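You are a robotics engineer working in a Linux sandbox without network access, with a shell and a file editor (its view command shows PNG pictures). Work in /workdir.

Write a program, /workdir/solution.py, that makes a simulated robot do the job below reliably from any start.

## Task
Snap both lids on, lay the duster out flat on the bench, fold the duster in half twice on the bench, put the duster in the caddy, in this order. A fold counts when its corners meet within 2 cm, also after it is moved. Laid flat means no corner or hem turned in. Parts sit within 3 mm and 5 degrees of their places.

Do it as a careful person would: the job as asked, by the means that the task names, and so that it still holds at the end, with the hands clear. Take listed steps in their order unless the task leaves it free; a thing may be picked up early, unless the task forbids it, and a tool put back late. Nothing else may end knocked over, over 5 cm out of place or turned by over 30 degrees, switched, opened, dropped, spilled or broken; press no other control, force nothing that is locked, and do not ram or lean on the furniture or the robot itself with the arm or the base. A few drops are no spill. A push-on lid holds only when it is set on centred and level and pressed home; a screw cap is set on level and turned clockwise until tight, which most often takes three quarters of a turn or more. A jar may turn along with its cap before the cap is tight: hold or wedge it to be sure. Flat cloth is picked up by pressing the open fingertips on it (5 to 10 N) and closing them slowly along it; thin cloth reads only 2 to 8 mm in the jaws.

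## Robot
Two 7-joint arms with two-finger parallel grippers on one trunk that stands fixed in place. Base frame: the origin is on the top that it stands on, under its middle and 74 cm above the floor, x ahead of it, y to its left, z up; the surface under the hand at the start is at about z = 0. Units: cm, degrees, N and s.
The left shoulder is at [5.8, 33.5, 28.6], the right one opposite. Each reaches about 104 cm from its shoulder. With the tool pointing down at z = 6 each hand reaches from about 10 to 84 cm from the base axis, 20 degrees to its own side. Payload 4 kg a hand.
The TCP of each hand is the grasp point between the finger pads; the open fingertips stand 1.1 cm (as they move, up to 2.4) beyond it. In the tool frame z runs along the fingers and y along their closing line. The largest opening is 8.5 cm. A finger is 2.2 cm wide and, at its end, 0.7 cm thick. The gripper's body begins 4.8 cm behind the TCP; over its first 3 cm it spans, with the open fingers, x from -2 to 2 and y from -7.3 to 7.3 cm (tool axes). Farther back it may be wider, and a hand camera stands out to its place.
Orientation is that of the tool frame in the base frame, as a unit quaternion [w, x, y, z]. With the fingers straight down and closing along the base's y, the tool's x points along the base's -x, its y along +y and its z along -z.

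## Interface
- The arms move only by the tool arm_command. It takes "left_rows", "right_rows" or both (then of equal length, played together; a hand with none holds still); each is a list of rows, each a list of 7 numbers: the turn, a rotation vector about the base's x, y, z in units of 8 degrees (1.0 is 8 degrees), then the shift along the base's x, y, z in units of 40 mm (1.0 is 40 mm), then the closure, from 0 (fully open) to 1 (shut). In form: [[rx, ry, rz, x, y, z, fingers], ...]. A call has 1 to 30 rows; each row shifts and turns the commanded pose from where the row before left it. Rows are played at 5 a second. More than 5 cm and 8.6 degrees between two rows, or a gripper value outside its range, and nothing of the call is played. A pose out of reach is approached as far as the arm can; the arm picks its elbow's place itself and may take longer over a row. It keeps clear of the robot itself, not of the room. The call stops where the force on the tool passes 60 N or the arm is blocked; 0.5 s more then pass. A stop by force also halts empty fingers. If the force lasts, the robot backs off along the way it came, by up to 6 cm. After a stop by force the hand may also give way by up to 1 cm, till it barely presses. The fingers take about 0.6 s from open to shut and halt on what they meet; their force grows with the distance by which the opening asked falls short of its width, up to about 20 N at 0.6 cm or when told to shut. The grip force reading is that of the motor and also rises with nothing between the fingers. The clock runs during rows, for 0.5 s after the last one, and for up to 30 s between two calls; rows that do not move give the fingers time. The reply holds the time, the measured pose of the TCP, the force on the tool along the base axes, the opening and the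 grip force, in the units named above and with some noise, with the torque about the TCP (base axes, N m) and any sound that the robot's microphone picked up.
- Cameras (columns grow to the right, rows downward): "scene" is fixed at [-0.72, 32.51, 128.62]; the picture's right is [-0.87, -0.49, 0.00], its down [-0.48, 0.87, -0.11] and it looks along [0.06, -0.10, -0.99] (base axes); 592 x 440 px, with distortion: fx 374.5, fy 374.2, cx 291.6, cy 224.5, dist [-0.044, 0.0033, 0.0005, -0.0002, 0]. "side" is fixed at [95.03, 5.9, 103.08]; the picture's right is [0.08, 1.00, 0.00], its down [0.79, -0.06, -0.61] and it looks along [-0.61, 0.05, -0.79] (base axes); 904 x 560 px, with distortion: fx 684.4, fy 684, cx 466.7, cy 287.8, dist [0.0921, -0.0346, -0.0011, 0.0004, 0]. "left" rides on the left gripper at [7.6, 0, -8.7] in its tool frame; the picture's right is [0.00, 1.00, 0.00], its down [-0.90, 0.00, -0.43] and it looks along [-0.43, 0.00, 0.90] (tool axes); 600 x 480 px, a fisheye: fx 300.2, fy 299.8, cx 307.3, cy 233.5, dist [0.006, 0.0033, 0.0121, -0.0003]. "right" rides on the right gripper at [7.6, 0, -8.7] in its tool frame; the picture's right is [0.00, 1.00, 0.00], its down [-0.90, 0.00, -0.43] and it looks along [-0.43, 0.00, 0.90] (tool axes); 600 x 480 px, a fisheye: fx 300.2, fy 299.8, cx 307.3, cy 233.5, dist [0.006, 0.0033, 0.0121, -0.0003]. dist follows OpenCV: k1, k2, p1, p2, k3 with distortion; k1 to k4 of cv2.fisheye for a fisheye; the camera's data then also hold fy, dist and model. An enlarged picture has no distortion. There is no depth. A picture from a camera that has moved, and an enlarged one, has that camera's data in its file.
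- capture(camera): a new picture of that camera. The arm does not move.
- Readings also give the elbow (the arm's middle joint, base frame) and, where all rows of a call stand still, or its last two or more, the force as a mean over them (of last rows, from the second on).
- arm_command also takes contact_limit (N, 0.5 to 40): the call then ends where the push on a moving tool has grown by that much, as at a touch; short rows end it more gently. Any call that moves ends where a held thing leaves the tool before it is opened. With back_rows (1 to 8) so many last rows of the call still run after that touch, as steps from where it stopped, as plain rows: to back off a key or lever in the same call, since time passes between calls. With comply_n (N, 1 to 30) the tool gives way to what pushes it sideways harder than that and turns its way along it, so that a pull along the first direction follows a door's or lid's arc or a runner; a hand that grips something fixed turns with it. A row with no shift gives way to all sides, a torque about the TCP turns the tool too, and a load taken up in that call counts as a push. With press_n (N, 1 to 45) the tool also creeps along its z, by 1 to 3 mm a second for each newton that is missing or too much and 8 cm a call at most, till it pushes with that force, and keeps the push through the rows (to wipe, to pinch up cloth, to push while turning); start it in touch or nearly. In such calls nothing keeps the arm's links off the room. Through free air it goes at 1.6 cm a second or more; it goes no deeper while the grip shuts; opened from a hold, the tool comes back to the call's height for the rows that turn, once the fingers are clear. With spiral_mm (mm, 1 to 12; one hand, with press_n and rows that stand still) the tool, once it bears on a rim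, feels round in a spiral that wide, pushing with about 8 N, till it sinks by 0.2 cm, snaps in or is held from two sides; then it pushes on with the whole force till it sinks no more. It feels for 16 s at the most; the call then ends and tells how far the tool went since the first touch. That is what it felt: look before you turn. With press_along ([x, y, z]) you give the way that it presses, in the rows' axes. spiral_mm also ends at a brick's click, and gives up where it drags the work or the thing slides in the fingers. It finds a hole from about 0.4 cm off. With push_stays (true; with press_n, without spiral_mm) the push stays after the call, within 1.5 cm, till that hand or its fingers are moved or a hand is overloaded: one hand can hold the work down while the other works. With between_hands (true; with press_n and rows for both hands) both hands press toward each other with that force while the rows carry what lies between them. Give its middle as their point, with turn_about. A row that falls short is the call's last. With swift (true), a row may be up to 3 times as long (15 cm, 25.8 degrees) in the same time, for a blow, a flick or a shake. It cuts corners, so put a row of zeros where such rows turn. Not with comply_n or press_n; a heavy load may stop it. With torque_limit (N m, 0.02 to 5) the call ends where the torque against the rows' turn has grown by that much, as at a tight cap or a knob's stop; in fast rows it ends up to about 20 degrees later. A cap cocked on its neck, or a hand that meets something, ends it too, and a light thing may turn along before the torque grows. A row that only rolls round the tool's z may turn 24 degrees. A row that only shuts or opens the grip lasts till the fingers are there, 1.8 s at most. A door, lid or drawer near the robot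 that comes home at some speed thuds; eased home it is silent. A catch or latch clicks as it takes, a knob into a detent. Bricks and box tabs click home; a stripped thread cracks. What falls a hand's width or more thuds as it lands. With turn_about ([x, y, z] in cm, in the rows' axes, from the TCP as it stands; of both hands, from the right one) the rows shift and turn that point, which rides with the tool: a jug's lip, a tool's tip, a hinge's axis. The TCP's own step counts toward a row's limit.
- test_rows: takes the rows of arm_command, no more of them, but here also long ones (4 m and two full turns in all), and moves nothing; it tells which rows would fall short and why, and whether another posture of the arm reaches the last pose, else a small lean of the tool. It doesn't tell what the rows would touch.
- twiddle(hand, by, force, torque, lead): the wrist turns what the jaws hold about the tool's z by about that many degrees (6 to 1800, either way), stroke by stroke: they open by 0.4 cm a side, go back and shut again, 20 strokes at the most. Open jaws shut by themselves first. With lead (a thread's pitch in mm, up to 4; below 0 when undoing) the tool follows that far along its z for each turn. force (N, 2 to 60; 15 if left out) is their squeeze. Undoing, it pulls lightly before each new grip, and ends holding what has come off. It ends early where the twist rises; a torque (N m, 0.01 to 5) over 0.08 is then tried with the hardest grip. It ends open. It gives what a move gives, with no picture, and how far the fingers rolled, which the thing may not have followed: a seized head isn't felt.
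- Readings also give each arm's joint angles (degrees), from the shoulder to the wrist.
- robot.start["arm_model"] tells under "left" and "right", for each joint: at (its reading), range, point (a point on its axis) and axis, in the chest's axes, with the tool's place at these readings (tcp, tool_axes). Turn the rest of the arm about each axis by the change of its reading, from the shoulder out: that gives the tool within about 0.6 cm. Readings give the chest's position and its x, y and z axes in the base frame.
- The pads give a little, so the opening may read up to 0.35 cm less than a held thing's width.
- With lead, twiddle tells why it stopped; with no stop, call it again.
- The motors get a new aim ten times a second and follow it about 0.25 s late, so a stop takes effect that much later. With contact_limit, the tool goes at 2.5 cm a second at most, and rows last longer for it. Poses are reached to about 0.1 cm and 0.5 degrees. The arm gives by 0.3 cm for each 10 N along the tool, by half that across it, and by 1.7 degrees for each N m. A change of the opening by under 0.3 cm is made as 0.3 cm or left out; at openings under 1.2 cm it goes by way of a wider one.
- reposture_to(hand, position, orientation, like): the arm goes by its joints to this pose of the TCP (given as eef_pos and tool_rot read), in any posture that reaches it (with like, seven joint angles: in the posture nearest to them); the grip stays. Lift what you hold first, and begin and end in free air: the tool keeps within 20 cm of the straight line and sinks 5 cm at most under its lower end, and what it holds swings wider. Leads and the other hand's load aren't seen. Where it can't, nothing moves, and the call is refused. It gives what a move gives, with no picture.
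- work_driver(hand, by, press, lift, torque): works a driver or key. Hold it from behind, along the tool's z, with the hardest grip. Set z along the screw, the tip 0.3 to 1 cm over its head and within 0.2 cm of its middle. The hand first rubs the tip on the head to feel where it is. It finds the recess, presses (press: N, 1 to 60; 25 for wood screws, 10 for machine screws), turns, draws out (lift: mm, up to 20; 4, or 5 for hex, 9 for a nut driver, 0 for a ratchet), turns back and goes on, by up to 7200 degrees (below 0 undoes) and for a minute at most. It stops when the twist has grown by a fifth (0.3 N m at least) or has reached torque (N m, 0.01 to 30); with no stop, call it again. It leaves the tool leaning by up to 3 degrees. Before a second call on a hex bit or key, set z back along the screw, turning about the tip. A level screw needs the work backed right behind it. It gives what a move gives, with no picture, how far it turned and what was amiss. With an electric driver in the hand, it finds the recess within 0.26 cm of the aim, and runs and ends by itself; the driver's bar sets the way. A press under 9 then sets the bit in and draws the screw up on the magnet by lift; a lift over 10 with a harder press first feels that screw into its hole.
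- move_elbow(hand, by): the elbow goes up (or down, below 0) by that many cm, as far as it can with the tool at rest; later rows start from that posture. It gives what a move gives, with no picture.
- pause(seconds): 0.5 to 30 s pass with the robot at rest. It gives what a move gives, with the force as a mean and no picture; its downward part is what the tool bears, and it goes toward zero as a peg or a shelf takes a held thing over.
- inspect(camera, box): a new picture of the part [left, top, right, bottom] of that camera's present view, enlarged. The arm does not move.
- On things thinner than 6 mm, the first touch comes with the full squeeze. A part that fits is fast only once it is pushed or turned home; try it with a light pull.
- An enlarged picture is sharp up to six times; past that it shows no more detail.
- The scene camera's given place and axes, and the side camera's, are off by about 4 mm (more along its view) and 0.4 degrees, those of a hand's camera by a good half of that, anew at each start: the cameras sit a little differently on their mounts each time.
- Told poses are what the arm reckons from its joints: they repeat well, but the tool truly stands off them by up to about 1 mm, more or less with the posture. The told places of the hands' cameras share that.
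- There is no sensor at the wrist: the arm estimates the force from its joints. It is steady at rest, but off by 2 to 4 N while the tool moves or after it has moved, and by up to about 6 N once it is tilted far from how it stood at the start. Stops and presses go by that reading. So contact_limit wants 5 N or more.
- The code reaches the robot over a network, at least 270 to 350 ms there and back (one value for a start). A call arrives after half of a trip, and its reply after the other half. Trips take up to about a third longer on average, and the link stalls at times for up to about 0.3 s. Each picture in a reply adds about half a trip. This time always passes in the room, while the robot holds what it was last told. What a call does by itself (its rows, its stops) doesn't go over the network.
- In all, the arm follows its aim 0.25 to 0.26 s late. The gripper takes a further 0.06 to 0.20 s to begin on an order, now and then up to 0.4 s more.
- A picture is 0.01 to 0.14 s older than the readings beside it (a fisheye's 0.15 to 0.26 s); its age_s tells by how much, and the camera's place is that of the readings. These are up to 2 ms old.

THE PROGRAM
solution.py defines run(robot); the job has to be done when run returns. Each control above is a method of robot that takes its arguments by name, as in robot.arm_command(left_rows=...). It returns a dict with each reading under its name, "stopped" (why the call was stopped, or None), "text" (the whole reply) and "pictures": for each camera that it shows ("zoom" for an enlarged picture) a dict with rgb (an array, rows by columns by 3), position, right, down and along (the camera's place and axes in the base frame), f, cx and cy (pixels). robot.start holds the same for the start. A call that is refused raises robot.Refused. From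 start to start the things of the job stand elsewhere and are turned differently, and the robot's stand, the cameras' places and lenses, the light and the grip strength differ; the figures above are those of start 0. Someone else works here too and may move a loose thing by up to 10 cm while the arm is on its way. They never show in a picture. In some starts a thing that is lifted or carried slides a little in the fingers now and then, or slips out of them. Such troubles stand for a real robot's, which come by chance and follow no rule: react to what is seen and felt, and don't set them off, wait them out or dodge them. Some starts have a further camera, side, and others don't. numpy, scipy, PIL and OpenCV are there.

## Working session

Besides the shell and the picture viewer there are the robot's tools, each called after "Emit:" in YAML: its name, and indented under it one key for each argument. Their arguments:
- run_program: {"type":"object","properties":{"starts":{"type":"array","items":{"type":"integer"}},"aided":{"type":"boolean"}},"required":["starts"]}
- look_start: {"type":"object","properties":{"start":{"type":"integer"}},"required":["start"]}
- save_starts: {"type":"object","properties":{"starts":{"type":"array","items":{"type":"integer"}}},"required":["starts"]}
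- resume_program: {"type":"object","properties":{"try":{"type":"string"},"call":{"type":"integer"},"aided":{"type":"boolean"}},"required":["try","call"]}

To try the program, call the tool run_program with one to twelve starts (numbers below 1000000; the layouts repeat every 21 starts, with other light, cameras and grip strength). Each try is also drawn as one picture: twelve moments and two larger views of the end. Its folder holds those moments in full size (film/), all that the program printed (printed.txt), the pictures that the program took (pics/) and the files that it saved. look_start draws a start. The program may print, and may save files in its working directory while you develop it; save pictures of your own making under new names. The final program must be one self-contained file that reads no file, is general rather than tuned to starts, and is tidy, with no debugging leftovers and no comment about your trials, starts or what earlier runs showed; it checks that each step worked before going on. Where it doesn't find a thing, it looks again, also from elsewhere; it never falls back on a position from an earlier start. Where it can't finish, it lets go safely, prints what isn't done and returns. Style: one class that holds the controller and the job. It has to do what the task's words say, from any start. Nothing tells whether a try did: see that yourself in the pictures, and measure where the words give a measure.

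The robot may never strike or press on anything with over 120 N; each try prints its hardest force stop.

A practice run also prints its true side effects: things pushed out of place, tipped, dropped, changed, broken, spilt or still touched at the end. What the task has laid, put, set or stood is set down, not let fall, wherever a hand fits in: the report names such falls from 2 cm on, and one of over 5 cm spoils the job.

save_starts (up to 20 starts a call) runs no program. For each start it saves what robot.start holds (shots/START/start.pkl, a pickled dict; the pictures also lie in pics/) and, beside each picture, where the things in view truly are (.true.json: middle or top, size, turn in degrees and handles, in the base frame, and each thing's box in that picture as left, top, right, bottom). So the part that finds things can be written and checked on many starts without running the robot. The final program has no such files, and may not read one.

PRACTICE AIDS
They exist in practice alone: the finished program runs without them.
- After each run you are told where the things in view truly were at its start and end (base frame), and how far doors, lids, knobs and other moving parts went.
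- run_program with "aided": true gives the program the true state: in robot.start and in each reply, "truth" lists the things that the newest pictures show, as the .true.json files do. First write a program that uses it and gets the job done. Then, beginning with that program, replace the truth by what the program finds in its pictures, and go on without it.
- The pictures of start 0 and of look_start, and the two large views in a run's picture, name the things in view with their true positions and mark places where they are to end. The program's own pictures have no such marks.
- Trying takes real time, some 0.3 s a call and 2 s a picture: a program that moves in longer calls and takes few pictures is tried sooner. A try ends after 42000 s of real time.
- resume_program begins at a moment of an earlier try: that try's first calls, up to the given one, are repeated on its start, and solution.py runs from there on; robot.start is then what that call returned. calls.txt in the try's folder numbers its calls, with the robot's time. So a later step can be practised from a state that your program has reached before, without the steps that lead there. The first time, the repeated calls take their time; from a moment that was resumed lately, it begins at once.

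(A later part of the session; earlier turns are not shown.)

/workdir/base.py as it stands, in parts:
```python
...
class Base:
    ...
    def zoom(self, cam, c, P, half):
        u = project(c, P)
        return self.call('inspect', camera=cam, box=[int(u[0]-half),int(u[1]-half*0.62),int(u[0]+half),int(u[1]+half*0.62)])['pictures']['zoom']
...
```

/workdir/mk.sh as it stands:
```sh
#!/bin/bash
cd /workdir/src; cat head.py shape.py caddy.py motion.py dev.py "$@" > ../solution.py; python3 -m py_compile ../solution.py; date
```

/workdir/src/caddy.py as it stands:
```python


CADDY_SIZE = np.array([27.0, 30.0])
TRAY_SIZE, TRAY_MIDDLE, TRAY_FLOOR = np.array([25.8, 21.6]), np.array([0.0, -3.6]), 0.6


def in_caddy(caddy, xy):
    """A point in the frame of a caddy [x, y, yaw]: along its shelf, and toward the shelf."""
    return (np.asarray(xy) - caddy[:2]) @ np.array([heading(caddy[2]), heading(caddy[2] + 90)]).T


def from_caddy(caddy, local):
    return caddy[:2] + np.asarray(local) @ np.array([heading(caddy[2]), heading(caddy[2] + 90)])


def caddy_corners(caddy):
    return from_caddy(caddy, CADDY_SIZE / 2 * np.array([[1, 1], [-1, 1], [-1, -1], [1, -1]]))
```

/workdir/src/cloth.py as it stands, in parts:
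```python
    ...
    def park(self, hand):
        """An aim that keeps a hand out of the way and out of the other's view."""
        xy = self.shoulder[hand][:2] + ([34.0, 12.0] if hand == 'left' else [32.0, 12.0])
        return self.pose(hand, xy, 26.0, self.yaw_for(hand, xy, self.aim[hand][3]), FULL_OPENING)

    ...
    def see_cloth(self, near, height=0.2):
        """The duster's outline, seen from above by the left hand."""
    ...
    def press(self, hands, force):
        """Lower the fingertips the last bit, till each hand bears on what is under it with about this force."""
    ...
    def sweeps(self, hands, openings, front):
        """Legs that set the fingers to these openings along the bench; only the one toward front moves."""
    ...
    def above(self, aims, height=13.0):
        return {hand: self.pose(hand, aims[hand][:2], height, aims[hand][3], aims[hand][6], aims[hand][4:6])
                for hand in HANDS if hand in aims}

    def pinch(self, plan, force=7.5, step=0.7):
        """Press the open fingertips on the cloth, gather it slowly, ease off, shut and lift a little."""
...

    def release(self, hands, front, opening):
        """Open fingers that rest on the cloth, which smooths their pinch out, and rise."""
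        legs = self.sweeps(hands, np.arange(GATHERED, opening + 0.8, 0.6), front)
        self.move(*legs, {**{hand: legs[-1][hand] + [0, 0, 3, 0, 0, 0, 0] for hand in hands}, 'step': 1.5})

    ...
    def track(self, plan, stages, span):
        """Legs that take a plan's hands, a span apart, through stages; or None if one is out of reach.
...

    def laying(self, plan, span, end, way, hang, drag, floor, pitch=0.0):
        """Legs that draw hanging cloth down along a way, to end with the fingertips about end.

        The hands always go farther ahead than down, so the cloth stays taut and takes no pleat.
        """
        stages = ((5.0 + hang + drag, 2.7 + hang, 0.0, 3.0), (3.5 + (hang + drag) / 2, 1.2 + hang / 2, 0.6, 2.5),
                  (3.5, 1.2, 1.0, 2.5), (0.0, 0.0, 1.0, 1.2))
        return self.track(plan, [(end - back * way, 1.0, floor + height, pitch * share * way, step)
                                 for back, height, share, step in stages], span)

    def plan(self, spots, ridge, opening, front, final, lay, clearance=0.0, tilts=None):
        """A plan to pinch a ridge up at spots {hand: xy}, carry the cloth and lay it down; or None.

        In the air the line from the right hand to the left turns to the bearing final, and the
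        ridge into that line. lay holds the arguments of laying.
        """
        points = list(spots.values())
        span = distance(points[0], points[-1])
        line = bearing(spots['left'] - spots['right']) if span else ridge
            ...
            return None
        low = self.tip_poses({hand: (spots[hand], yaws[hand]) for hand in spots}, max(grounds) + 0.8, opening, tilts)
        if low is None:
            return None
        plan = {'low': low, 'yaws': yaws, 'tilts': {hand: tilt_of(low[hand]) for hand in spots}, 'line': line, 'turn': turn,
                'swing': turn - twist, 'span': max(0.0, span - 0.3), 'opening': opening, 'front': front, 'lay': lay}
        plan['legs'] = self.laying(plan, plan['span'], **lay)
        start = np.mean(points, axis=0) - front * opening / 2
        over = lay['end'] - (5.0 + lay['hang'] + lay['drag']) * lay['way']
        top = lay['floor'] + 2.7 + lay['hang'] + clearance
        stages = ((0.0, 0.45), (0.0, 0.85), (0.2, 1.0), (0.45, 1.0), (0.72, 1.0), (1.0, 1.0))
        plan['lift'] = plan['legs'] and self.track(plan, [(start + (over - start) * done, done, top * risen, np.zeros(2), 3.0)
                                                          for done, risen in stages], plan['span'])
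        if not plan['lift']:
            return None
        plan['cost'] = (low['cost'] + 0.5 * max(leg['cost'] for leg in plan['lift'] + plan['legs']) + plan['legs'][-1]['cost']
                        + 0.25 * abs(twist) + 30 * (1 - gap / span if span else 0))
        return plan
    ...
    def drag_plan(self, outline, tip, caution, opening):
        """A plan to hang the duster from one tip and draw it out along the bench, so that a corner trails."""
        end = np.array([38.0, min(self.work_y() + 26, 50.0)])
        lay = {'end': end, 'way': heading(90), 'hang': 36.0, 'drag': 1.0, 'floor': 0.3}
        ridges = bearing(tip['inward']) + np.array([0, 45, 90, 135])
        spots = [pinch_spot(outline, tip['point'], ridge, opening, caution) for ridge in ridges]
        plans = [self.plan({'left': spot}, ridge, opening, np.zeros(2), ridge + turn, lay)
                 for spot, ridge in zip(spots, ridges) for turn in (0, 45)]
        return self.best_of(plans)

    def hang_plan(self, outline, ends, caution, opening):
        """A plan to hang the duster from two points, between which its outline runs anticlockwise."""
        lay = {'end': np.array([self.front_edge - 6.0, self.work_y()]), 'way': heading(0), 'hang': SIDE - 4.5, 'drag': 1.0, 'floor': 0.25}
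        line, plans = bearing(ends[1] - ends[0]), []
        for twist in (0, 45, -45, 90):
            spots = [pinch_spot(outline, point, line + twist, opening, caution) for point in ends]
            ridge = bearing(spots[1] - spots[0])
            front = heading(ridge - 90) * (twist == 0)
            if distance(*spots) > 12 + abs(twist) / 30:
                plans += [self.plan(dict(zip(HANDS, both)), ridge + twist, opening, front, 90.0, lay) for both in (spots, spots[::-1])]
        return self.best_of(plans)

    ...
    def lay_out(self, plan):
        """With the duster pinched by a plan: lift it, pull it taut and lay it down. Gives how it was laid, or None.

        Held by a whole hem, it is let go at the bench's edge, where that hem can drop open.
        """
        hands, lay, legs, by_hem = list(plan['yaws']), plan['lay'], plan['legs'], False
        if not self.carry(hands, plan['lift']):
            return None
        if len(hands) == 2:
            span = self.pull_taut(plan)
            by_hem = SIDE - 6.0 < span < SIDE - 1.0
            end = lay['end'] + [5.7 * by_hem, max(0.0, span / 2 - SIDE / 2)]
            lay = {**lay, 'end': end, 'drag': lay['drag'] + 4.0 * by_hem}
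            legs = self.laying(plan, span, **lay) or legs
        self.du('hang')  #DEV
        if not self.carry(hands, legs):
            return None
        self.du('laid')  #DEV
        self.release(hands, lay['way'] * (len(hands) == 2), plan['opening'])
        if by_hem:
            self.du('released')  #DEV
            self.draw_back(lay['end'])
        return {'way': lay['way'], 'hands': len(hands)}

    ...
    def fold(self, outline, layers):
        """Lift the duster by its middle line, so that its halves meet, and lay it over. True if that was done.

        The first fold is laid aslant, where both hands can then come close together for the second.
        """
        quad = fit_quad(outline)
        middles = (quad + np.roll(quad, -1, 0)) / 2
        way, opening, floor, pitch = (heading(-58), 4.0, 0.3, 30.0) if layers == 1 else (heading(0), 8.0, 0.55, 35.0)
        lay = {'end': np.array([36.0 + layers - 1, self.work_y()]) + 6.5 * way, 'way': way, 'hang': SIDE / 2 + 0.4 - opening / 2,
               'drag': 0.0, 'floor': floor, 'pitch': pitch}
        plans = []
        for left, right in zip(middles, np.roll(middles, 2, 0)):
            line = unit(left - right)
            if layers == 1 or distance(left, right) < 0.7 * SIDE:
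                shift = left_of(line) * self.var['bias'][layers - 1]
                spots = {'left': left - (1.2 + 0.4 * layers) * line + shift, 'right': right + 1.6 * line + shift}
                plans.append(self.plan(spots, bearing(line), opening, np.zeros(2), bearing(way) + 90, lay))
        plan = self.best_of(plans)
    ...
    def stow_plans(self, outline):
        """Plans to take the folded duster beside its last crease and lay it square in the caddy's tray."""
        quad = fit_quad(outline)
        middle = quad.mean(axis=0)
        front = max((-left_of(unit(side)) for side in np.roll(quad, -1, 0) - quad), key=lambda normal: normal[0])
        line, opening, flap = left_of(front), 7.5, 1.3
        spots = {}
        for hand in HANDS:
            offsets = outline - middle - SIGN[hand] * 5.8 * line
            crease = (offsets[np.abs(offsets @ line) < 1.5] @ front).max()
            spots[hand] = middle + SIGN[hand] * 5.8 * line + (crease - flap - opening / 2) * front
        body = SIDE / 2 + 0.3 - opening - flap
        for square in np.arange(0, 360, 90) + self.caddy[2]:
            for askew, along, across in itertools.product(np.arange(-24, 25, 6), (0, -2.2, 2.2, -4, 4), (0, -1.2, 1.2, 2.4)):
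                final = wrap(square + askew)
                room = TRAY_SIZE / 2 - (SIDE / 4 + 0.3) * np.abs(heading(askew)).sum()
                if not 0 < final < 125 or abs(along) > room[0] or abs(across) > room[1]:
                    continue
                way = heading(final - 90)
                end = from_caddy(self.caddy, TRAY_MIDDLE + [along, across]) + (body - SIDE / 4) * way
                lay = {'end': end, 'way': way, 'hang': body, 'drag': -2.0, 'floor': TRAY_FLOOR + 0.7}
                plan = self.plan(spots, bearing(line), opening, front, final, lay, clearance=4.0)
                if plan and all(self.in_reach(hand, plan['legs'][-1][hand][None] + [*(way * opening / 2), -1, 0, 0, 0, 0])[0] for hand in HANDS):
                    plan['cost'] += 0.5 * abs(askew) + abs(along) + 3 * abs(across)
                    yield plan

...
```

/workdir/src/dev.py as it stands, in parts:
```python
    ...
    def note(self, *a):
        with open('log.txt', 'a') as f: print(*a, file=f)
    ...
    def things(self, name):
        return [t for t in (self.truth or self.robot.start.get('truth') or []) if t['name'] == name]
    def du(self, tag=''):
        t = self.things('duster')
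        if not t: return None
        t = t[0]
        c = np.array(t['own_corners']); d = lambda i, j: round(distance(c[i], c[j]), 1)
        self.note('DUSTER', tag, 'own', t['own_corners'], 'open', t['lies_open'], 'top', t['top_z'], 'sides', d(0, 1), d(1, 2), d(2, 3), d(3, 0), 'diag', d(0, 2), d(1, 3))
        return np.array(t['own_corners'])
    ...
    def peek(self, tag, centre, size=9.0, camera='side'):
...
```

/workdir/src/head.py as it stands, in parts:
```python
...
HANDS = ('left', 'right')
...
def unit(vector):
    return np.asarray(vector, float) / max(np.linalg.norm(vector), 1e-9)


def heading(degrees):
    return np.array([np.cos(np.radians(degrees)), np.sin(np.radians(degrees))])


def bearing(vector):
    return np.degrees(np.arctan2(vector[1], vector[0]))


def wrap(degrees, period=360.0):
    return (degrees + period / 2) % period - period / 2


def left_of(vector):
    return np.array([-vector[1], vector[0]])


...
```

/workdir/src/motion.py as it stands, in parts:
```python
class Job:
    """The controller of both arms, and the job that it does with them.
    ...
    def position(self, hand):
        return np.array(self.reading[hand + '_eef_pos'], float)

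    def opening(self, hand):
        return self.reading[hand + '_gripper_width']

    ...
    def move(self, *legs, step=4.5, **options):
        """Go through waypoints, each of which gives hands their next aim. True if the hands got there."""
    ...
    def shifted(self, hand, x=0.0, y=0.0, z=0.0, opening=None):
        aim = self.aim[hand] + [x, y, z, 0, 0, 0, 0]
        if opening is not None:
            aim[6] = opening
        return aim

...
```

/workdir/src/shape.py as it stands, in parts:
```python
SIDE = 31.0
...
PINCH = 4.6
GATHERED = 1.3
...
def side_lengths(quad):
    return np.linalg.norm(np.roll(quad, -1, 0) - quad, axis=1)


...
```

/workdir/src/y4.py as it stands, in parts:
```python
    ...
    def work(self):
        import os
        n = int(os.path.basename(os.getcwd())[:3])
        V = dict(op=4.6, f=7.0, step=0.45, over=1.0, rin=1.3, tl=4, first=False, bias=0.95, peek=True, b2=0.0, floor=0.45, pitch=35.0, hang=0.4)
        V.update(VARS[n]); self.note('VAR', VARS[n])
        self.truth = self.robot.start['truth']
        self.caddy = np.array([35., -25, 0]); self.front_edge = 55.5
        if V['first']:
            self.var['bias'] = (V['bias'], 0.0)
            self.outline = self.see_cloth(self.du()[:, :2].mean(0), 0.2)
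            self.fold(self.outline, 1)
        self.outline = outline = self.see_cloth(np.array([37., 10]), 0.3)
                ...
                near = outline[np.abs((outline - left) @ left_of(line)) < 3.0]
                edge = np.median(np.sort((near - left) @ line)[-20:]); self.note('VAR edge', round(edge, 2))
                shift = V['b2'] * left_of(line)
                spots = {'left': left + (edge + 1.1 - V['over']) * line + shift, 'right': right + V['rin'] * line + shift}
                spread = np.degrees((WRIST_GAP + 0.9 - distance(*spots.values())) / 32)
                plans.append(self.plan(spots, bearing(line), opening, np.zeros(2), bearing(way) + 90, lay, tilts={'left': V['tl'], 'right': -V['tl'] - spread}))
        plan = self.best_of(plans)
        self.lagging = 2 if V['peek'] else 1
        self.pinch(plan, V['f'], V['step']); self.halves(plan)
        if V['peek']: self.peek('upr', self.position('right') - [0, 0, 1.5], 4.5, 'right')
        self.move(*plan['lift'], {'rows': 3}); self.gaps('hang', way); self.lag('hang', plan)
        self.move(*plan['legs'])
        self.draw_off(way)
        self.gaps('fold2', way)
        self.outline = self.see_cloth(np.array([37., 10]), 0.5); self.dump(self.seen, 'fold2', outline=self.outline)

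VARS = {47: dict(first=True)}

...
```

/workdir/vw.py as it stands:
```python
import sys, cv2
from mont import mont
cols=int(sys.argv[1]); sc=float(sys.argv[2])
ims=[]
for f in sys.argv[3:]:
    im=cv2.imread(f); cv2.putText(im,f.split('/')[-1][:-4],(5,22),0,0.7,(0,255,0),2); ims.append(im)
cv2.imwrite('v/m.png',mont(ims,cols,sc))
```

View /workdir/v/m.png

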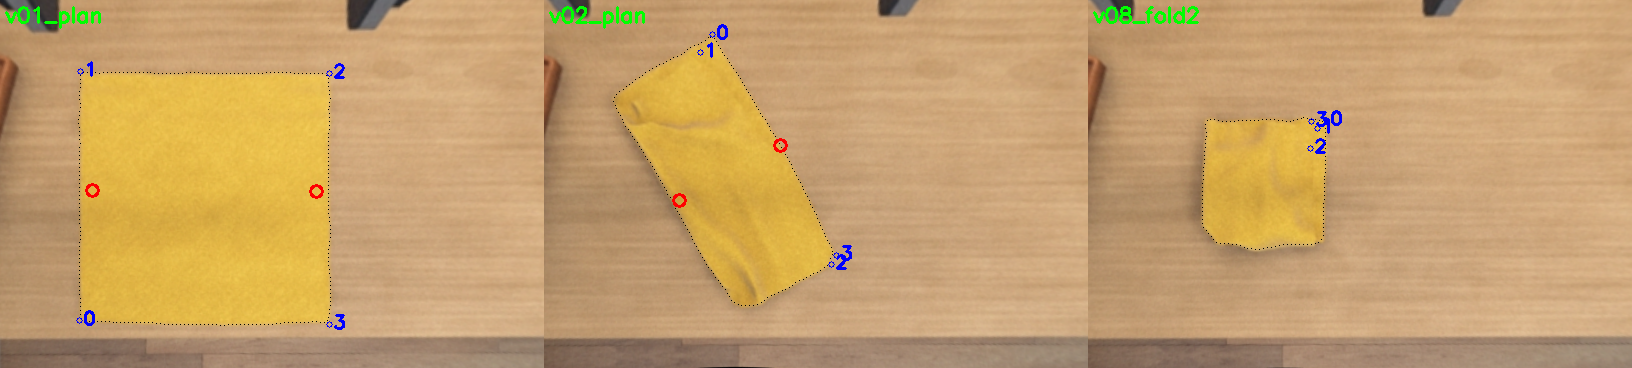

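```bash
cd /workdir; ls runs/047_start13/pics | tr '\n' ' '; ls runs/036_start12/pics | tr '\n' ' '; python3 - <<'E'
import cv2,glob
fs=sorted(glob.glob('runs/036_start12/pics/*zoom.png'))
a=[cv2.imread(fs[i]) for i in (2,8)]
print([x.shape for x in a])
import numpy as np
h=min(x.shape[0] for x in a)
cv2.imwrite('v/m.png',np.hstack([x[:h] for x in a]))
E
```

```text
099_left.json 099_left.png 103_left.json 103_left.png 120_left.json 120_left.png 127_left.json 127_left.png 128_zoom.json 128_zoom.png 131_left.json 131_left.png 132_zoom.json 132_zoom.png 134_left.json 134_left.png 135_zoom.json 135_zoom.png 137_right.json 137_right.png 138_zoom.json 138_zoom.png 141_left.json 141_left.png 142_zoom.json 142_zoom.png 147_left.json 147_left.png 217_left.json 217_left.png 224_left.json 224_left.png 225_zoom.json 225_zoom.png 226_right.json 226_right.png 227_zoom.json 227_zoom.png 229_left.json 229_left.png 230_zoom.json 230_zoom.png 231_right.json 231_right.png 232_zoom.json 232_zoom.png 235_left.json 235_left.png 236_zoom.json 236_zoom.png 237_right.json 237_right.png 238_zoom.json 238_zoom.png 241_left.json 241_left.png 242_zoom.json 242_zoom.png 243_right.json 243_right.png 244_zoom.json 244_zoom.png 246_left.json 246_left.png 247_zoom.json 247_zoom.png 248_right.json 248_right.png 249_zoom.json 249_zoom.png 251_left.json 251_left.png 252_zoom.json 252_zoom.png 253_right.json 253_right.png 254_zoom.json 254_zoom.png 255_side.json 255_side.png 256_zoom.json 256_zoom.png 263_left.json 263_left.png [(600, 600, 3), (600, 600, 3)]
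```

View /workdir/v/m.png

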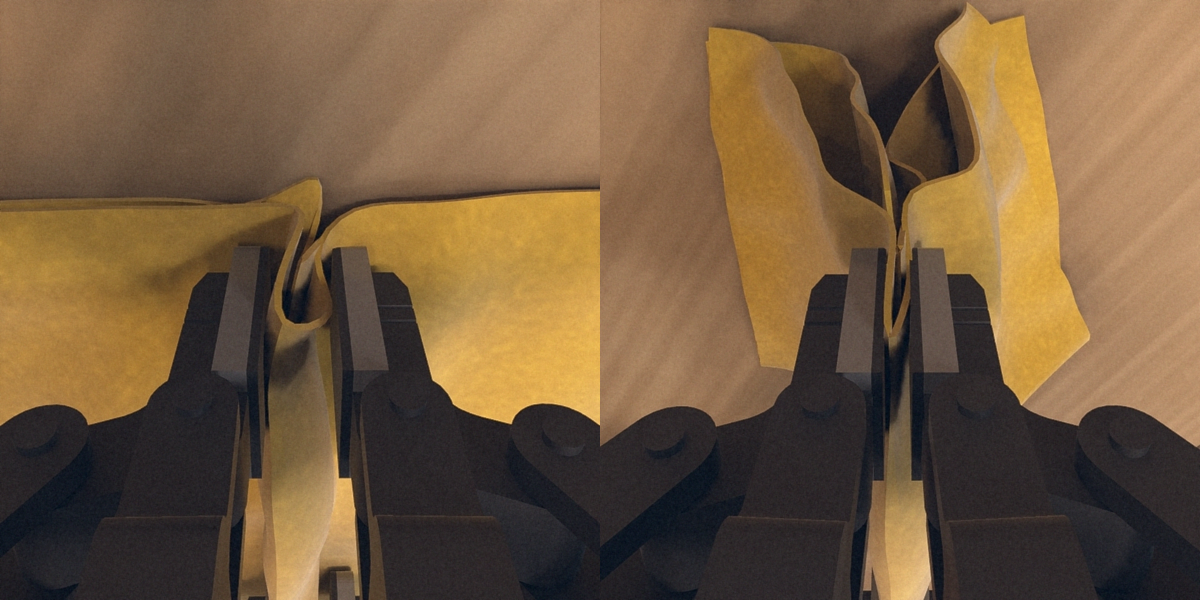

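```bash
cd /workdir; cat > src/y5.py <<'E'

    def corners(self):
        return np.array(self.things('duster')[0]['own_corners'])[:, :2]
    def lag(self, tag, plan):
        c = self.corners()
        if tag is None: self.c0 = c; return
        line = heading(plan['line']); n = left_of(line); c0 = self.c0
        side = (c0 - c0.mean(0)) @ n > 0
        out = []
        for m in (side, ~side):
            a0, a1 = c0[m], c[m]
            phi = np.radians(wrap(bearing(a1[0] - a1[1]) - bearing(a0[0] - a0[1])))
            out.append([a1.mean(0) - a0.mean(0) + phi * left_of(s - a0.mean(0)) for s in plan['spots']])
        out = np.array(out)
        self.note('LAG', tag, 'shift', round((out[0, 0] - out[1, 0]) @ line, 2), 'raw', round((c[side] - c0[side]).mean(0) @ line - (c[~side] - c0[~side]).mean(0) @ line, 2),
                  'L', (out[:, 0] @ n).round(1), 'R', (out[:, 1] @ n).round(1), [self.opening(h) for h in HANDS])
    def work(self):
        self.truth = self.robot.start['truth']
        self.caddy = np.array([35., -25, 0]); self.front_edge = 55.5
        self.outline = self.see_cloth(self.corners().mean(0), 0.2)
        for bias, op, f in TESTS:
            c = self.corners(); c = c[np.argsort(bearing((c - c.mean(0)).T))]
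            middles = (c + np.roll(c, -1, 0)) / 2
            left, right = middles[np.argmax(middles[:, 1])], middles[np.argmin(middles[:, 1])]
            line = unit(left - right); shift = bias * left_of(line)
            spots = {'left': left - 1.6 * line + shift, 'right': right + 1.6 * line + shift}
            way = heading(0)
            lay = {'end': np.array([43.0, 10]), 'way': way, 'hang': 14, 'drag': 0.0, 'floor': 0.3, 'pitch': 0}
            plan = self.plan(spots, bearing(line), op, np.zeros(2), 90, lay); plan['spots'] = list(spots.values())
            self.note('VAR', bias, op, f, side_lengths(c).round(1))
            self.pinch(plan, f, 0.4); self.lag('up', plan)
            self.move({**{h: self.shifted(h, z=-2.35) for h in HANDS}, 'step': 1.0})
            self.release(HANDS, plan['front'], op + 0.3); self.lag('back', plan)

TESTS = [(0.0, 4.0, 8), (0.4, 4.0, 8), (0.8, 4.0, 8), (1.2, 4.0, 8), (1.6, 4.0, 8), (-0.8, 4.0, 8)]

def run(robot):
    Job(robot).work()
E
./mk.sh cloth.py y5.py
```

```text
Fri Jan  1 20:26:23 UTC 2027
```

Emit:
resume_program:
  try: "014_start13"
  call: 75
  aided: true

```text
start 13: the program ran to its end; ended at 360 s after 57 calls; force stops 0; side effects: none; picture: runs/048_start13/film.png
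truly, at the start (base frame, cm): pot lid middle [38.2, -43.3, 3.0], turned 165.0 degrees; pot lid middle [17.8, -37.7, 3.0], turned 165.0 degrees; duster middle [23.6, -5.3, 2.1], its own corners [[27.3, 0.0, 0.1], [33.7, -6.8, 0.1], [17.6, -1.9, 1.5], [13.8, -1.8, 0.1]], 19% lying open; bench top [16.5, 25.0, 0.0], turned -90.0 degrees; caddy top [31.8, -26.4, 0.6], turned -15.0 degrees; caddy middle [30.9, -29.9, 2.3], turned 165.0 degrees; yellow plug middle [35.8, 65.5, 2.1], turned 90.0 degrees
truly, at the end (base frame, cm): pot lid middle [38.2, -43.3, 3.0], turned 165.0 degrees; pot lid middle [17.8, -37.7, 3.0], turned 165.0 degrees; duster middle [37.6, 11.4, 0.3], its own corners [[50.1, -5.1, 0.1], [23.1, -3.3, 0.3], [24.7, 28.2, 0.1], [52.6, 25.9, 0.1]], 89% lying open; bench top [16.5, 25.0, 0.0], turned -90.0 degrees; caddy top [31.8, -26.4, 0.6], turned -15.0 degrees; caddy middle [30.9, -29.9, 2.3], turned 165.0 degrees; yellow plug middle [35.8, 65.5, 2.1], turned 90.0 degrees; yellow lead middle [45.3, 69.3, 1.7]
```

```bash
cd /workdir; grep -E '^(VAR|LAG)' runs/048_start13/log.txt | cut -c1-200
```

```text
VAR 0.0 4.0 8 [31.2 31.3 31.3 31.1]
LAG gathered shift -0.02 raw 0.08 L [-1.4  1.3] R [-1.3  1.4] [1.28, 1.23]
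LAG shut shift 0.04 raw 0.39 L [-1.7  1.3] R [-1.5  1.8] [0.24, 0.24]
LAG up shift 0.1 raw 0.24 L [-2.1  1.8] R [-2.  2.] [0.24, 0.24]
LAG back shift -0.12 raw 0.73 L [-1.8  0.9] R [-0.8  1.4] [4.88, 4.93]
VAR 0.4 4.0 8 [29.1 31.2 28.5 31.2]
LAG gathered shift 0.23 raw -0.32 L [-0.1  0.4] R [-0.9  0. ] [1.23, 1.21]
LAG shut shift 0.14 raw 0.1 L [-0.1  0.6] R [-0.7  1.1] [0.24, 0.29]
LAG up shift 0.2 raw 0.21 L [-0.2  0.8] R [-0.8  1.4] [0.24, 0.29]
LAG back shift 0.09 raw 0.61 L [ 0.1 -0.1] R [0.3 0.7] [4.93, 4.93]
VAR 0.8 4.0 8 [28.6 31.3 28.7 31.2]
LAG gathered shift -0.0 raw 0.05 L [-0.4  0.1] R [-0.7  0.5] [1.21, 1.21]
LAG shut shift -0.05 raw 0.09 L [-0.5  0.9] R [-0.6  1.3] [0.24, 0.29]
LAG up shift 0.01 raw 0.06 L [-0.4  1.3] R [-0.6  1.6] [0.24, 0.29]
LAG back shift 0.03 raw 0.24 L [-0.1  0.2] R [-0.4  0.9] [4.93, 4.88]
VAR 1.2 4.0 8 [27.3 31.2 28.5 31.3]
LAG gathered shift 0.1 raw -0.2 L [-0.2  0.7] R [-0.4  0.3] [1.28, 1.32]
LAG shut shift 0.19 raw 0.08 L [-0.2  1.1] R [-0.3  1. ] [0.24, 0.24]
LAG up shift 0.22 raw 0.01 L [-0.2  1.7] R [-0.2  1.3] [0.24, 0.24]
LAG back shift 0.17 raw 0.09 L [0.1 0.6] R [-0.2  0.7] [4.93, 4.93]
VAR 1.6 4.0 8 [27.1 31.1 28.1 31.4]
LAG gathered shift 0.09 raw -0.04 L [-0.5  0.5] R [-0.4  0.2] [1.32, 1.23]
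LAG shut shift 0.6 raw 1.46 L [-1.5  1. ] R [-0.3  1.6] [0.35, 0.29]
LAG up shift 0.51 raw 1.39 L [-2.7  1.6] R [-1.   1.8] [0.24, 0.29]
LAG back shift 0.26 raw 1.11 L [-0.2  0.1] R [0.8 0.8] [4.88, 4.88]
VAR -0.8 4.0 8 [28.1 31.2 28.2 31.1]
LAG gathered shift 0.26 raw -0.35 L [0.1 0.5] R [-0.6 -0.1] [1.21, 1.28]
LAG shut shift 0.42 raw -0.85 L [0.  1.6] R [-0.8 -0.2] [0.24, 0.24]
LAG up shift 0.39 raw -0.98 L [-0.1  1.4] R [-1.3 -0.2] [0.24, 0.24]
LAG back shift 0.19 raw -0.79 L [-0.1  0.2] R [-1.4 -0.4] [4.93, 4.84]
```

```bash
cd /workdir; for r in 009_start0 015_start13 020_start13 029_start4; do echo "=== $r"; awk '/def pinch\(/,/return True/' runs/$r/solution.py | head -32 | cut -c1-170; done; grep -E '^(GAPS|HALVES|PINCH|VAR)' runs/01[6-9]_start13/log.txt runs/020_start13/log.txt | cut -c6-170
```

```text
=== 009_start0
    def pinch(self, low, front=np.zeros(2)):
        """From aims just over the cloth: press the open fingertips on it, close them slowly and lift a little."""
        hands = list(low)
        if not self.move(self.above(low), {**low, 'step': 3.0}):
            return False
        self.press(hands, self.var['force'])
        legs = self.sweeps(hands, [*np.arange(self.aim[hands[0]][6] - 0.6, 1.3, -0.6), 0.0], front)
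        self.move(*legs[:-1], {hand: np.array([*legs[-1][hand][:2], legs[-1][hand][2] + 0.08, *legs[-1][hand][3:6], legs[-2][hand][6]]) for hand in hands},
                  *[{hand: legs[-1][hand] + [0, 0, 0.08, 0, 0, 0, 0] for hand in hands}] * 2)
        self.move({**{hand: self.shifted(hand, z=2.0) for hand in hands}, 'step': 1.0})
        self.note('PINCH', {h: (int(np.linalg.norm(self.aim[h][4:6])), self.opening(h), self.reading[h + '_grip_force']) for h in hands})  #DEV
        return True
=== 015_start13
    def pinch(self, low, front=np.zeros(2), force=7.0, step=0.8):
        """From aims just over the cloth: press the open fingertips on it, close them slowly and lift a little."""
        hands = list(low)
        if not self.move(self.above(low), {**low, 'step': 3.0}):
            return False
        self.press(hands, force)
        legs = self.sweeps(hands, [*np.arange(self.aim[hands[0]][6] - step, 1.3, -step), 0.0], front)
        self.move(*legs, legs[-1], legs[-1])
        self.du('closed'); self.note('CLOSED', [self.opening(h) for h in hands])  #DEV
        self.move({**{hand: self.shifted(hand, z=2.0) for hand in hands}, 'step': 1.0})
        self.du('pinched'); self.note('PINCH', {h: (int(np.linalg.norm(self.aim[h][4:6])), self.opening(h), self.reading[h + '_grip_force']) for h in hands})  #DEV
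        return True
=== 020_start13
    def pinch(self, low, front=np.zeros(2), force=7.0, step=0.8, grip=0.0):
        """From aims just over the cloth: press the open fingertips on it, close them slowly and lift a little."""
        hands = list(low)
        if not self.move(self.above(low), {**low, 'step': 3.0}):
            return False
        self.press(hands, force)
        opening = self.aim[hands[0]][6]
        legs = self.sweeps(hands, np.linspace(opening, GATHERED, int(np.ceil((opening - GATHERED) / step)) + 1)[1:], front)
        eased = {hand: legs[-1][hand] + [0, 0, 0.2 + force / 30, 0, 0, 0, 0] for hand in hands}
        shut = {hand: np.array([*eased[hand][:6], grip]) for hand in hands}
        self.move(*legs, legs[-1], eased, eased, eased, shut, shut, shut)
        self.du('closed'); self.note('CLOSED', [self.opening(h) for h in hands])  #DEV
        self.move({**{hand: self.shifted(hand, z=2.0) for hand in hands}, 'step': 1.0})
        self.du('pinched'); self.note('PINCH', {h: (int(np.linalg.norm(self.aim[h][4:6])), self.opening(h), self.reading[h + '_grip_force']) for h in hands})  #DEV
        return True
=== 029_start4
    def pinch(self, plan, force=7.5, step=0.7):
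        """Press the open fingertips on the cloth, gather it slowly, ease off, shut and lift a little."""
        low, hands = plan['low'], list(plan['yaws'])
        idle = {hand: self.park(hand) for hand in HANDS if hand not in hands}
        if not self.move({**idle, **self.above(low, 20.0)}, self.above(low, 9.0), {**low, 'step': 3.0}):
            return False
        self.press(hands, force)
        opening = self.aim[hands[0]][6]
        legs = self.sweeps(hands, np.linspace(opening, GATHERED, int(np.ceil((opening - GATHERED) / step)) + 1)[1:], plan['front'])
        eased = {hand: legs[-1][hand] + [0, 0, 0.2 + force / 30, 0, 0, 0, 0] for hand in hands}
        shut = {hand: np.array([*eased[hand][:6], 0.0]) for hand in hands}
        self.move(*legs, legs[-1], eased, eased, eased, shut, shut, shut)
        self.move({**{hand: self.shifted(hand, z=2.0) for hand in hands}, 'step': 1.0})
        self.du('pinched'); self.note('PINCH', {h: (int(np.linalg.norm(self.aim[h][4:6])), self.opening(h), self.reading[h + '_grip_force']) for h in hands})  #DEV
        return True
017_start13/log.txt:GAPS hang along [ 0.1 -1.4  0.1  1. ] across [ 1.   0.6  1.2 -2.8] z [3.2 4.5 7.3 2.1] top 19.0
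018_start13/log.txt:PINCH {'left': (5, 0.29, 15.3), 'right': (4, 0.33, 39.6)}
018_start13/log.txt:GAPS hang along [-1.6 -1.2  1.5  1.3] across [-2.7  0.   1.6  1.1] z [0.3 2.6 3.7 3. ] top 18.4
018_start13/log.txt:GAPS laid along [-3.   0.1  2.5  0.4] across [-3.   0.6  1.9  0.6] z [0.3 0.2 0.1 0.1] top 2.6
018_start13/log.txt:GAPS off along [-3.   0.   2.5  0.4] across [-3.   0.6  1.9  0.6] z [0.3 0.2 0.1 0.1] top 2.4
019_start13/log.txt:PINCH {'left': (5, 0.33, 6.3), 'right': (4, 0.53, 4.2)}
019_start13/log.txt:GAPS hang along [-1.3 -1.2  1.3  1.2] across [-2.6  0.4  1.3  0.9] z [0.1 2.7 3.4 2.8] top 18.4
019_start13/log.txt:GAPS laid along [-3.2 -0.6  3.1  0.7] across [-2.9  0.1  1.7  1. ] z [0.6 0.1 0.1 0.1] top 2.7
019_start13/log.txt:GAPS off along [-3.3 -0.6  3.1  0.7] across [-2.9  0.1  1.7  1. ] z [0.6 0.1 0.1 0.1] top 2.9
020_start13/log.txt:PINCH {'left': (6, 0.4, 39.6), 'right': (6, 0.4, 8.8)}
020_start13/log.txt:GAPS hang along [-1.4 -2.7  2.2  1.9] across [ 0.4  0.5 -0.6 -0.5] z [3.  4.1 2.7 2.4] top 18.3 max 5.2
020_start13/log.txt:GAPS laid along [-0.7 -0.   0.9 -0.1] across [ 0.3  0.1 -0.2 -0.4] z [0.5 0.7 0.1 0.2] top 3.6 max 1.7
020_start13/log.txt:GAPS off along [-0.7 -0.   0.9 -0.1] across [ 0.3  0.1 -0.1 -0.3] z [0.6 0.7 0.1 0.2] top 2.4 max 1.7
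```

```bash
cd /workdir; python3 - <<'E'
s=open('src/cloth.py').read()
old=s[s.index("    def pinch(self"):s.index("    def release(self")]
new='''    def pinch(self, plan, force=7.5, step=0.7, ease=0.0):
        """Press the open fingertips on the cloth, gather it slowly, shut and lift a little."""
        low, hands = plan['low'], list(plan['yaws'])
        idle = {hand: self.park(hand) for hand in HANDS if hand not in hands}
        if not self.move({**idle, **self.above(low, 20.0)}, self.above(low, 9.0), {**low, 'step': 3.0}):
            return False
        self.press(hands, force)
        self.lag(None, plan)  #DEV
        opening = self.aim[hands[0]][6]
        openings = np.linspace(opening, GATHERED, int(np.ceil((opening - GATHERED) / step)) + 1)[1:]
        legs = self.sweeps(hands, [*openings, 0.9, 0.5, 0.0], plan['front'])
        if ease:
            eased = {hand: legs[-4][hand] + [0, 0, ease, 0, 0, 0, 0] for hand in hands}
            legs[-3:] = [legs[-4], eased, eased, eased, {hand: np.array([*eased[hand][:6], 0.0]) for hand in hands}]
        self.move(*legs, {'rows': 2})
        self.lag('shut', plan)  #DEV
        self.move({**{hand: self.shifted(hand, z=2.0) for hand in hands}, 'step': 1.0})
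        self.du('pinched'); self.note('PINCH', {h: (int(np.linalg.norm(self.aim[h][4:6])), self.opening(h), self.reading[h + '_grip_force']) for h in hands})  #DEV
        return True

'''
s=s.replace(old,new)
old=s[s.index("    def laying(self"):s.index("    def plan(self")]
new='''    def laying(self, plan, span, end, way, hang, brush, floor, pitch=0.0):
        """Legs that draw hanging cloth down along a way, to end with the fingertips about end.

        Its lower edge first brushes over the bench, which turns that edge to the back. After that
        the hands still go farther ahead than down, so the cloth stays taut and takes no pleat.
        """
        stages = ((1.0 + hang + brush, 1.2 + hang, 0.0, 3.0), (1.0 + hang, hang - 1.8, 0.1, 2.5),
                  (2.3 + hang / 2, hang / 2 - 0.3, 0.6, 2.5), (3.5, 1.2, 1.0, 2.5), (0.0, 0.0, 1.0, 1.2))
        return self.track(plan, [(end - back * way, 1.0, floor + height, pitch * share * way, step)
                                 for back, height, share, step in stages], span)

'''
s=s.replace(old,new)
s=s.replace("over = lay['end'] - (5.0 + lay['hang'] + lay['drag']) * lay['way']","over = lay['end'] - (1.0 + lay['hang'] + lay['brush']) * lay['way']")
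s=s.replace("top = lay['floor'] + 2.7 + lay['hang'] + clearance","top = lay['floor'] + 2.2 + lay['hang'] + clearance")
s=s.replace("'hang': 36.0, 'drag': 1.0","'hang': 36.0, 'brush': 5.0").replace("'hang': SIDE - 4.5, 'drag': 1.0","'hang': SIDE - 4.5, 'brush': 5.0")
s=s.replace("'drag': lay['drag'] + 4.0 * by_hem","'brush': lay['brush'] + 4.0 * by_hem")
s=s.replace("               'drag': 0.0, 'floor': floor","               'brush': 8.0, 'floor': floor").replace("'hang': body, 'drag': -2.0","'hang': body, 'brush': 2.0")
open('src/cloth.py','w').write(s)
s=open('src/y4.py').read()
s=s.replace("'drag': 0.0","'brush': V['brush']").replace("hang=0.4)","hang=0.4, brush=8.0, ease=0.0)").replace("V['f'], V['step'])","V['f'], V['step'], V['ease'])")
s=s.replace("VARS = {47: dict(first=True)}","VARS = {n: dict(first=True, bias=0.8, peek=False) for n in range(49, 53)}")
open('src/y4.py','w').write(s)
E
grep -n "drag'" src/cloth.py; ./mk.sh cloth.py y4.py; for p in "4 265.1" "12 442.4" "0 221.8"; do set -- $p; grep -n -A1 " $2 s" runs/029_start$1/calls.txt; done
```

```text
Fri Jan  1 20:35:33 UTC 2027
100:100 265.1 s arm_command
101-101 265.5 s capture
161:161 442.4 s arm_command
162-162 442.7 s capture
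81:81 221.8 s arm_command
82-82 222.2 s capture
```

Emit:
resume_program:
  try: "014_start13"
  call: 75
  aided: true

```text
start 13: the program ran to its end; ended at 290 s after 29 calls; force stops 0; side effects: none; picture: runs/049_start13/film.png
truly, at the start (base frame, cm): pot lid middle [38.2, -43.3, 3.0], turned 165.0 degrees; pot lid middle [17.8, -37.7, 3.0], turned 165.0 degrees; duster middle [23.6, -5.3, 2.1], its own corners [[27.3, 0.0, 0.1], [33.7, -6.8, 0.1], [17.6, -1.9, 1.5], [13.8, -1.8, 0.1]], 19% lying open; bench top [16.5, 25.0, 0.0], turned -90.0 degrees; caddy top [31.8, -26.4, 0.6], turned -15.0 degrees; caddy middle [30.9, -29.9, 2.3], turned 165.0 degrees; yellow plug middle [35.8, 65.5, 2.1], turned 90.0 degrees
truly, at the end (base frame, cm): pot lid middle [38.2, -43.3, 3.0], turned 165.0 degrees; pot lid middle [17.8, -37.7, 3.0], turned 165.0 degrees; duster middle [36.6, 8.0, 0.5], its own corners [[28.7, 14.9, 0.8], [29.1, 15.5, 1.0], [30.0, 15.4, 0.1], [28.8, 14.9, 0.2]], 26% lying open; bench top [16.5, 25.0, 0.0], turned -90.0 degrees; caddy top [31.8, -26.4, 0.6], turned -15.0 degrees; caddy middle [30.9, -29.9, 2.3], turned 165.0 degrees
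```

```bash
cd /workdir; cat > f4.sh <<'E'
#!/bin/bash
for n in "$@"; do d=$(ls -d runs/${n}_*); echo "== $d"; grep -E '^(VAR \{|LAG shut|PINCH|HALVES|GAPS|SLIP|SIDES|TEST)' $d/log.txt | sed -E 's/np.float64//g; s/ top [0-9.]*//; s/  +/ /g; s/\[ /[/g; s/^GAPS //; s/[{}'"'"']//g' | cut -c1-150; done
E
chmod +x f4.sh; ./f4.sh 049
```

```text
== runs/049_start13
VAR first: True, bias: 0.8, peek: False
PINCH left: (0, 0.24, 39.5), right: (0, 0.24, 39.9)
HALVES [13.7 -13.6 -13.3 14.1]
hang along [-0.2 -0.5 0.4 0.4] across [-15.9 -15.6 15.8 15.6] z [2.4 2.1 2.4 2.1] max 0.5
fold1 along [1.1 -0.6 -0.2 -0.4] across [-15.9 -15.4 15.9 15.5] z [1.3 1.6 0.2 0.1] max 1.8
SIDES [15.26 30.93 15.74 32.14] clock 250.8
LAG shut [1.9 1.8 -1.9 -1.7] [0.53, 0.33] [7, 9]
PINCH left: (3, 0.53, 6.7), right: (12, 0.33, 39.9)
HALVES [-13.6 -13.2 14.1 14. ]
hang along [-1.2 -1.2 1.3 1.2] across [-0.3 0.5 -0.3 0. ] z [1.9 2.4 2. 1.6] max 2.7
fold2 along [-0.4 -0. 0.9 -0.3] across [-0.3 0.3 0.2 -0.3] z [0.8 1. 0.1 0.2] max 1.6
```

```bash
cd /workdir; python3 vw.py 3 1.0 runs/049_start13/v0*.png; sed -i "s/VARS = .*/VARS = {n: dict(first=True, bias=0.4, peek=False) for n in range(49, 53)}/" src/y4.py; ./mk.sh cloth.py y4.py
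```

```text
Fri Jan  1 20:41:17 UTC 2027
```

View /workdir/v/m.png

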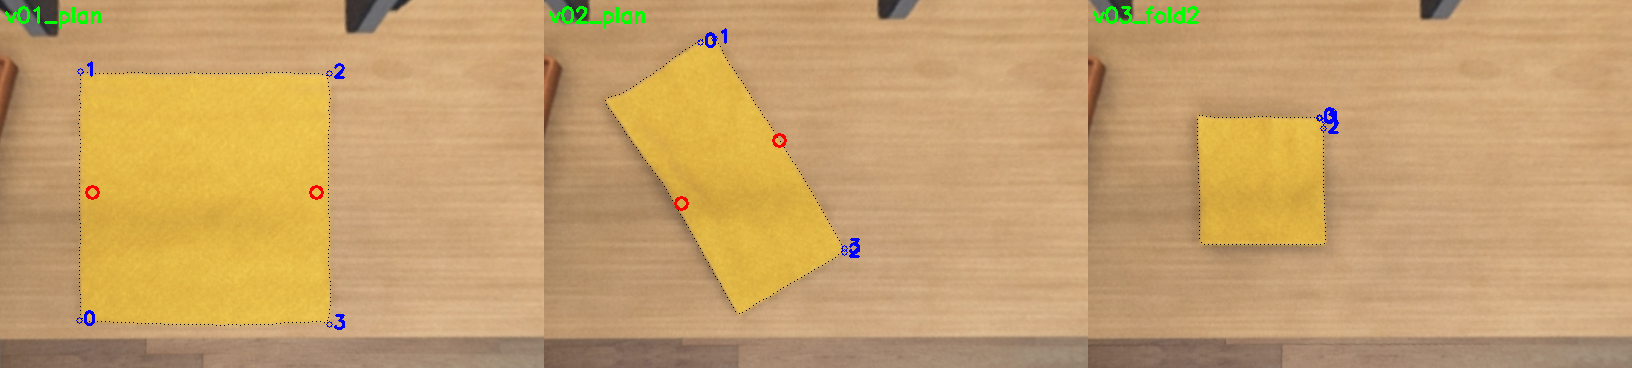

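Emit:
resume_program:
  try: "029_start4"
  call: 100
  aided: true

```text
start 4: the program ran to its end; ended at 333 s after 28 calls; force stops 0; side effects: none; picture: runs/050_start4/film.png
truly, at the start (base frame, cm): pot lid middle [38.3, -11.5, 3.0], turned -72.0 degrees; pot lid middle [44.8, -31.7, 3.0], turned -72.0 degrees; duster middle [32.8, 6.6, 1.9], its own corners [[38.2, 8.0, 0.7], [41.5, 0.3, 0.4], [32.2, 10.9, 4.3], [24.5, 13.1, 0.4]], 21% lying open; bench top [16.5, 35.0, 0.0], turned -90.0 degrees; caddy top [27.7, -26.1, 0.6], turned 108.0 degrees; yellow plug middle [35.8, 75.5, 2.1], turned 90.0 degrees; yellow lead middle [45.3, 79.3, 1.7]; caddy middle [31.1, -25.0, 2.3], turned -72.0 degrees; yellow plug middle [35.8, 83.0, 2.1], turned 90.0 degrees; red plug middle [35.8, 87.5, 2.1], turned 90.0 degrees; red lead middle [45.3, 91.2, 1.7]
truly, at the end (base frame, cm): pot lid middle [38.3, -11.5, 3.0], turned -72.0 degrees; pot lid middle [44.8, -31.7, 3.0], turned -72.0 degrees; duster middle [35.7, 6.3, 0.5], its own corners [[25.2, 9.8, 0.1], [25.4, 8.4, 0.1], [29.7, 14.9, 0.1], [29.4, 13.8, 0.1]], 30% lying open; bench top [16.5, 35.0, 0.0], turned -90.0 degrees; caddy top [27.7, -26.1, 0.6], turned 108.0 degrees; caddy middle [31.1, -25.0, 2.3], turned -72.0 degrees
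```

Emit:
resume_program:
  try: "029_start0"
  call: 81
  aided: true

```text
start 0: the program ran to its end; ended at 312 s after 30 calls; force stops 0; side effects: none; picture: runs/051_start0/film.png
truly, at the start (base frame, cm): pot lid middle [20.3, -20.7, 3.0], turned 28.0 degrees; pot lid middle [39.1, -10.8, 3.0], turned 28.0 degrees; duster middle [29.8, 3.9, 2.4], its own corners [[34.2, 11.5, 0.1], [39.7, 2.2, 0.1], [26.8, 6.6, 5.6], [25.2, 14.1, 0.1]], 20% lying open; bench top [16.5, 35.0, 0.0], turned -90.0 degrees; caddy top [36.5, -28.7, 0.6], turned -152.0 degrees; yellow plug middle [35.8, 75.5, 2.1], turned 90.0 degrees; yellow lead middle [45.3, 79.3, 1.7]; caddy middle [34.8, -25.5, 2.3], turned 28.0 degrees; yellow plug middle [35.8, 83.0, 2.1], turned 90.0 degrees; red plug middle [35.8, 87.5, 2.1], turned 90.0 degrees; red lead middle [45.3, 91.2, 1.7]; red plug middle [35.8, 95.0, 2.1], turned 90.0 degrees
truly, at the end (base frame, cm): pot lid middle [20.3, -20.7, 3.0], turned 28.0 degrees; pot lid middle [39.1, -10.8, 3.0], turned 28.0 degrees; duster middle [36.5, 8.2, 0.5], its own corners [[28.6, 15.5, 0.1], [31.5, 16.4, 0.9], [28.9, 15.3, 0.6], [28.5, 15.5, 0.3]], 27% lying open; bench top [16.5, 35.0, 0.0], turned -90.0 degrees; caddy top [36.5, -28.7, 0.6], turned -152.0 degrees; caddy middle [34.8, -25.5, 2.3], turned 28.0 degrees
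```

```bash
cd /workdir; ./f4.sh 050 051
```

```text
== runs/050_start4
VAR first: True, bias: 0.4, peek: False
PINCH left: (0, 0.24, 35.7), right: (0, 0.24, 35.8)
HALVES [13.9 13.7 -13.5 -13.2]
hang along [0.6 0.2 -1.5 0.7] across [-15.9 15. 15.6 -14.7] z [2.2 2.5 2.7 2.8] max 1.9
fold1 along [0.1 -0. 0. -0.1] across [-15.9 15. 15.8 -15. ] z [0.3 0.1 0.7 0.2] max 1.0
SIDES [16.06 31.62 15.98 32.19] clock 296.2
LAG shut [1.5 -1.9 -2.1 1.5] [0.2, 0.43] [7, 8]
PINCH left: (4, 0.2, 36.2), right: (11, 0.41, 7.9)
HALVES [-14.6 13. 13.7 -13.7]
hang along [0.5 1.4 1.7 -3.5] across [-1.6 -2.6 2.2 2.2] z [0.1 0.1 2.6 3.2] max 7.5
fold2 along [-2.2 -2. 2.3 2. ] across [-1.9 -3.3 3.2 2.1] z [0.1 0.1 0.1 0.1] max 7.8
== runs/051_start0
VAR first: True, bias: 0.4, peek: False
PINCH left: (0, 0.29, 3.7), right: (0, 0.25, 20.3)
HALVES [13.9 -13.9 -13.2 14.2]
hang along [0.8 0.5 -1.2 -0. ] across [16. 15.2 -15.7 -15.5] z [2.1 2.3 2.6 2.1] max 1.3
fold1 along [-0.1 -0.2 0.3 -0.1] across [16.1 15.3 -15.7 -15.7] z [0.1 0.2 0.4 0.1] max 0.8
SIDES [15.85 31.05 15.35 31.42] clock 269.2
LAG shut [-1.9 -1.9 1.9 1.9] [0.94, 0.65] [6, 6]
PINCH left: (4, 0.43, 19.8), right: (12, 0.47, 20.1)
HALVES [13.6 12. -13.9 -14. ]
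hang along [0.3 0.4 -0.9 0.1] across [-0.1 0.5 -0.4 -0.1] z [1.6 4.2 2.3 1.7] max 2.7
fold2 along [-0.8 2.1 -0.5 -0.9] across [-0.2 0.7 -0.4 -0.2] z [0.1 0.9 0.6 0.3] max 3.2
```

```bash
cd /workdir; python3 - <<'E'
s=open('src/y4.py').read()
s=s.replace("        if V['peek']: self.peek('upr', self.position('right') - [0, 0, 1.5], 4.5, 'right')\n","        if V['peek']: self.peek('up', self.position('left') - [0, 0, 1.5], 4.5, 'left'); self.peek('upside', self.position('left') - [0, 0, 2.5], 4.0); self.peek('upr', self.position('right') - [0, 0, 1.5], 4.5, 'right')\n")
import re
s=re.sub(r"VARS = .*","VARS = {52: dict(first=True, bias=0.4)}",s)
open('src/y4.py','w').write(s)
E
./mk.sh cloth.py y4.py
```

```text
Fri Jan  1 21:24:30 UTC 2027
```

Emit:
resume_program:
  try: "029_start0"
  call: 81
  aided: true

```text
start 0: the program ran to its end; ended at 310 s after 42 calls; force stops 0; side effects: none; picture: runs/052_start0/film.png
truly, at the start (base frame, cm): pot lid middle [20.3, -20.7, 3.0], turned 28.0 degrees; pot lid middle [39.1, -10.8, 3.0], turned 28.0 degrees; duster middle [29.8, 3.9, 2.4], its own corners [[34.2, 11.5, 0.1], [39.7, 2.2, 0.1], [26.8, 6.6, 5.6], [25.2, 14.1, 0.1]], 20% lying open; bench top [16.5, 35.0, 0.0], turned -90.0 degrees; caddy top [36.5, -28.7, 0.6], turned -152.0 degrees; yellow plug middle [35.8, 75.5, 2.1], turned 90.0 degrees; yellow lead middle [45.3, 79.3, 1.7]; caddy middle [34.8, -25.5, 2.3], turned 28.0 degrees; yellow plug middle [35.8, 83.0, 2.1], turned 90.0 degrees; red plug middle [35.8, 87.5, 2.1], turned 90.0 degrees; red lead middle [45.3, 91.2, 1.7]; red plug middle [35.8, 95.0, 2.1], turned 90.0 degrees
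truly, at the end (base frame, cm): pot lid middle [20.3, -20.7, 3.0], turned 28.0 degrees; pot lid middle [39.1, -10.8, 3.0], turned 28.0 degrees; duster middle [36.7, 8.2, 0.4], its own corners [[28.8, 15.5, 0.1], [32.6, 15.8, 1.2], [29.0, 15.2, 0.7], [28.8, 15.6, 0.3]], 27% lying open; bench top [16.5, 35.0, 0.0], turned -90.0 degrees; caddy top [36.5, -28.7, 0.6], turned -152.0 degrees; caddy middle [34.8, -25.5, 2.3], turned 28.0 degrees
```

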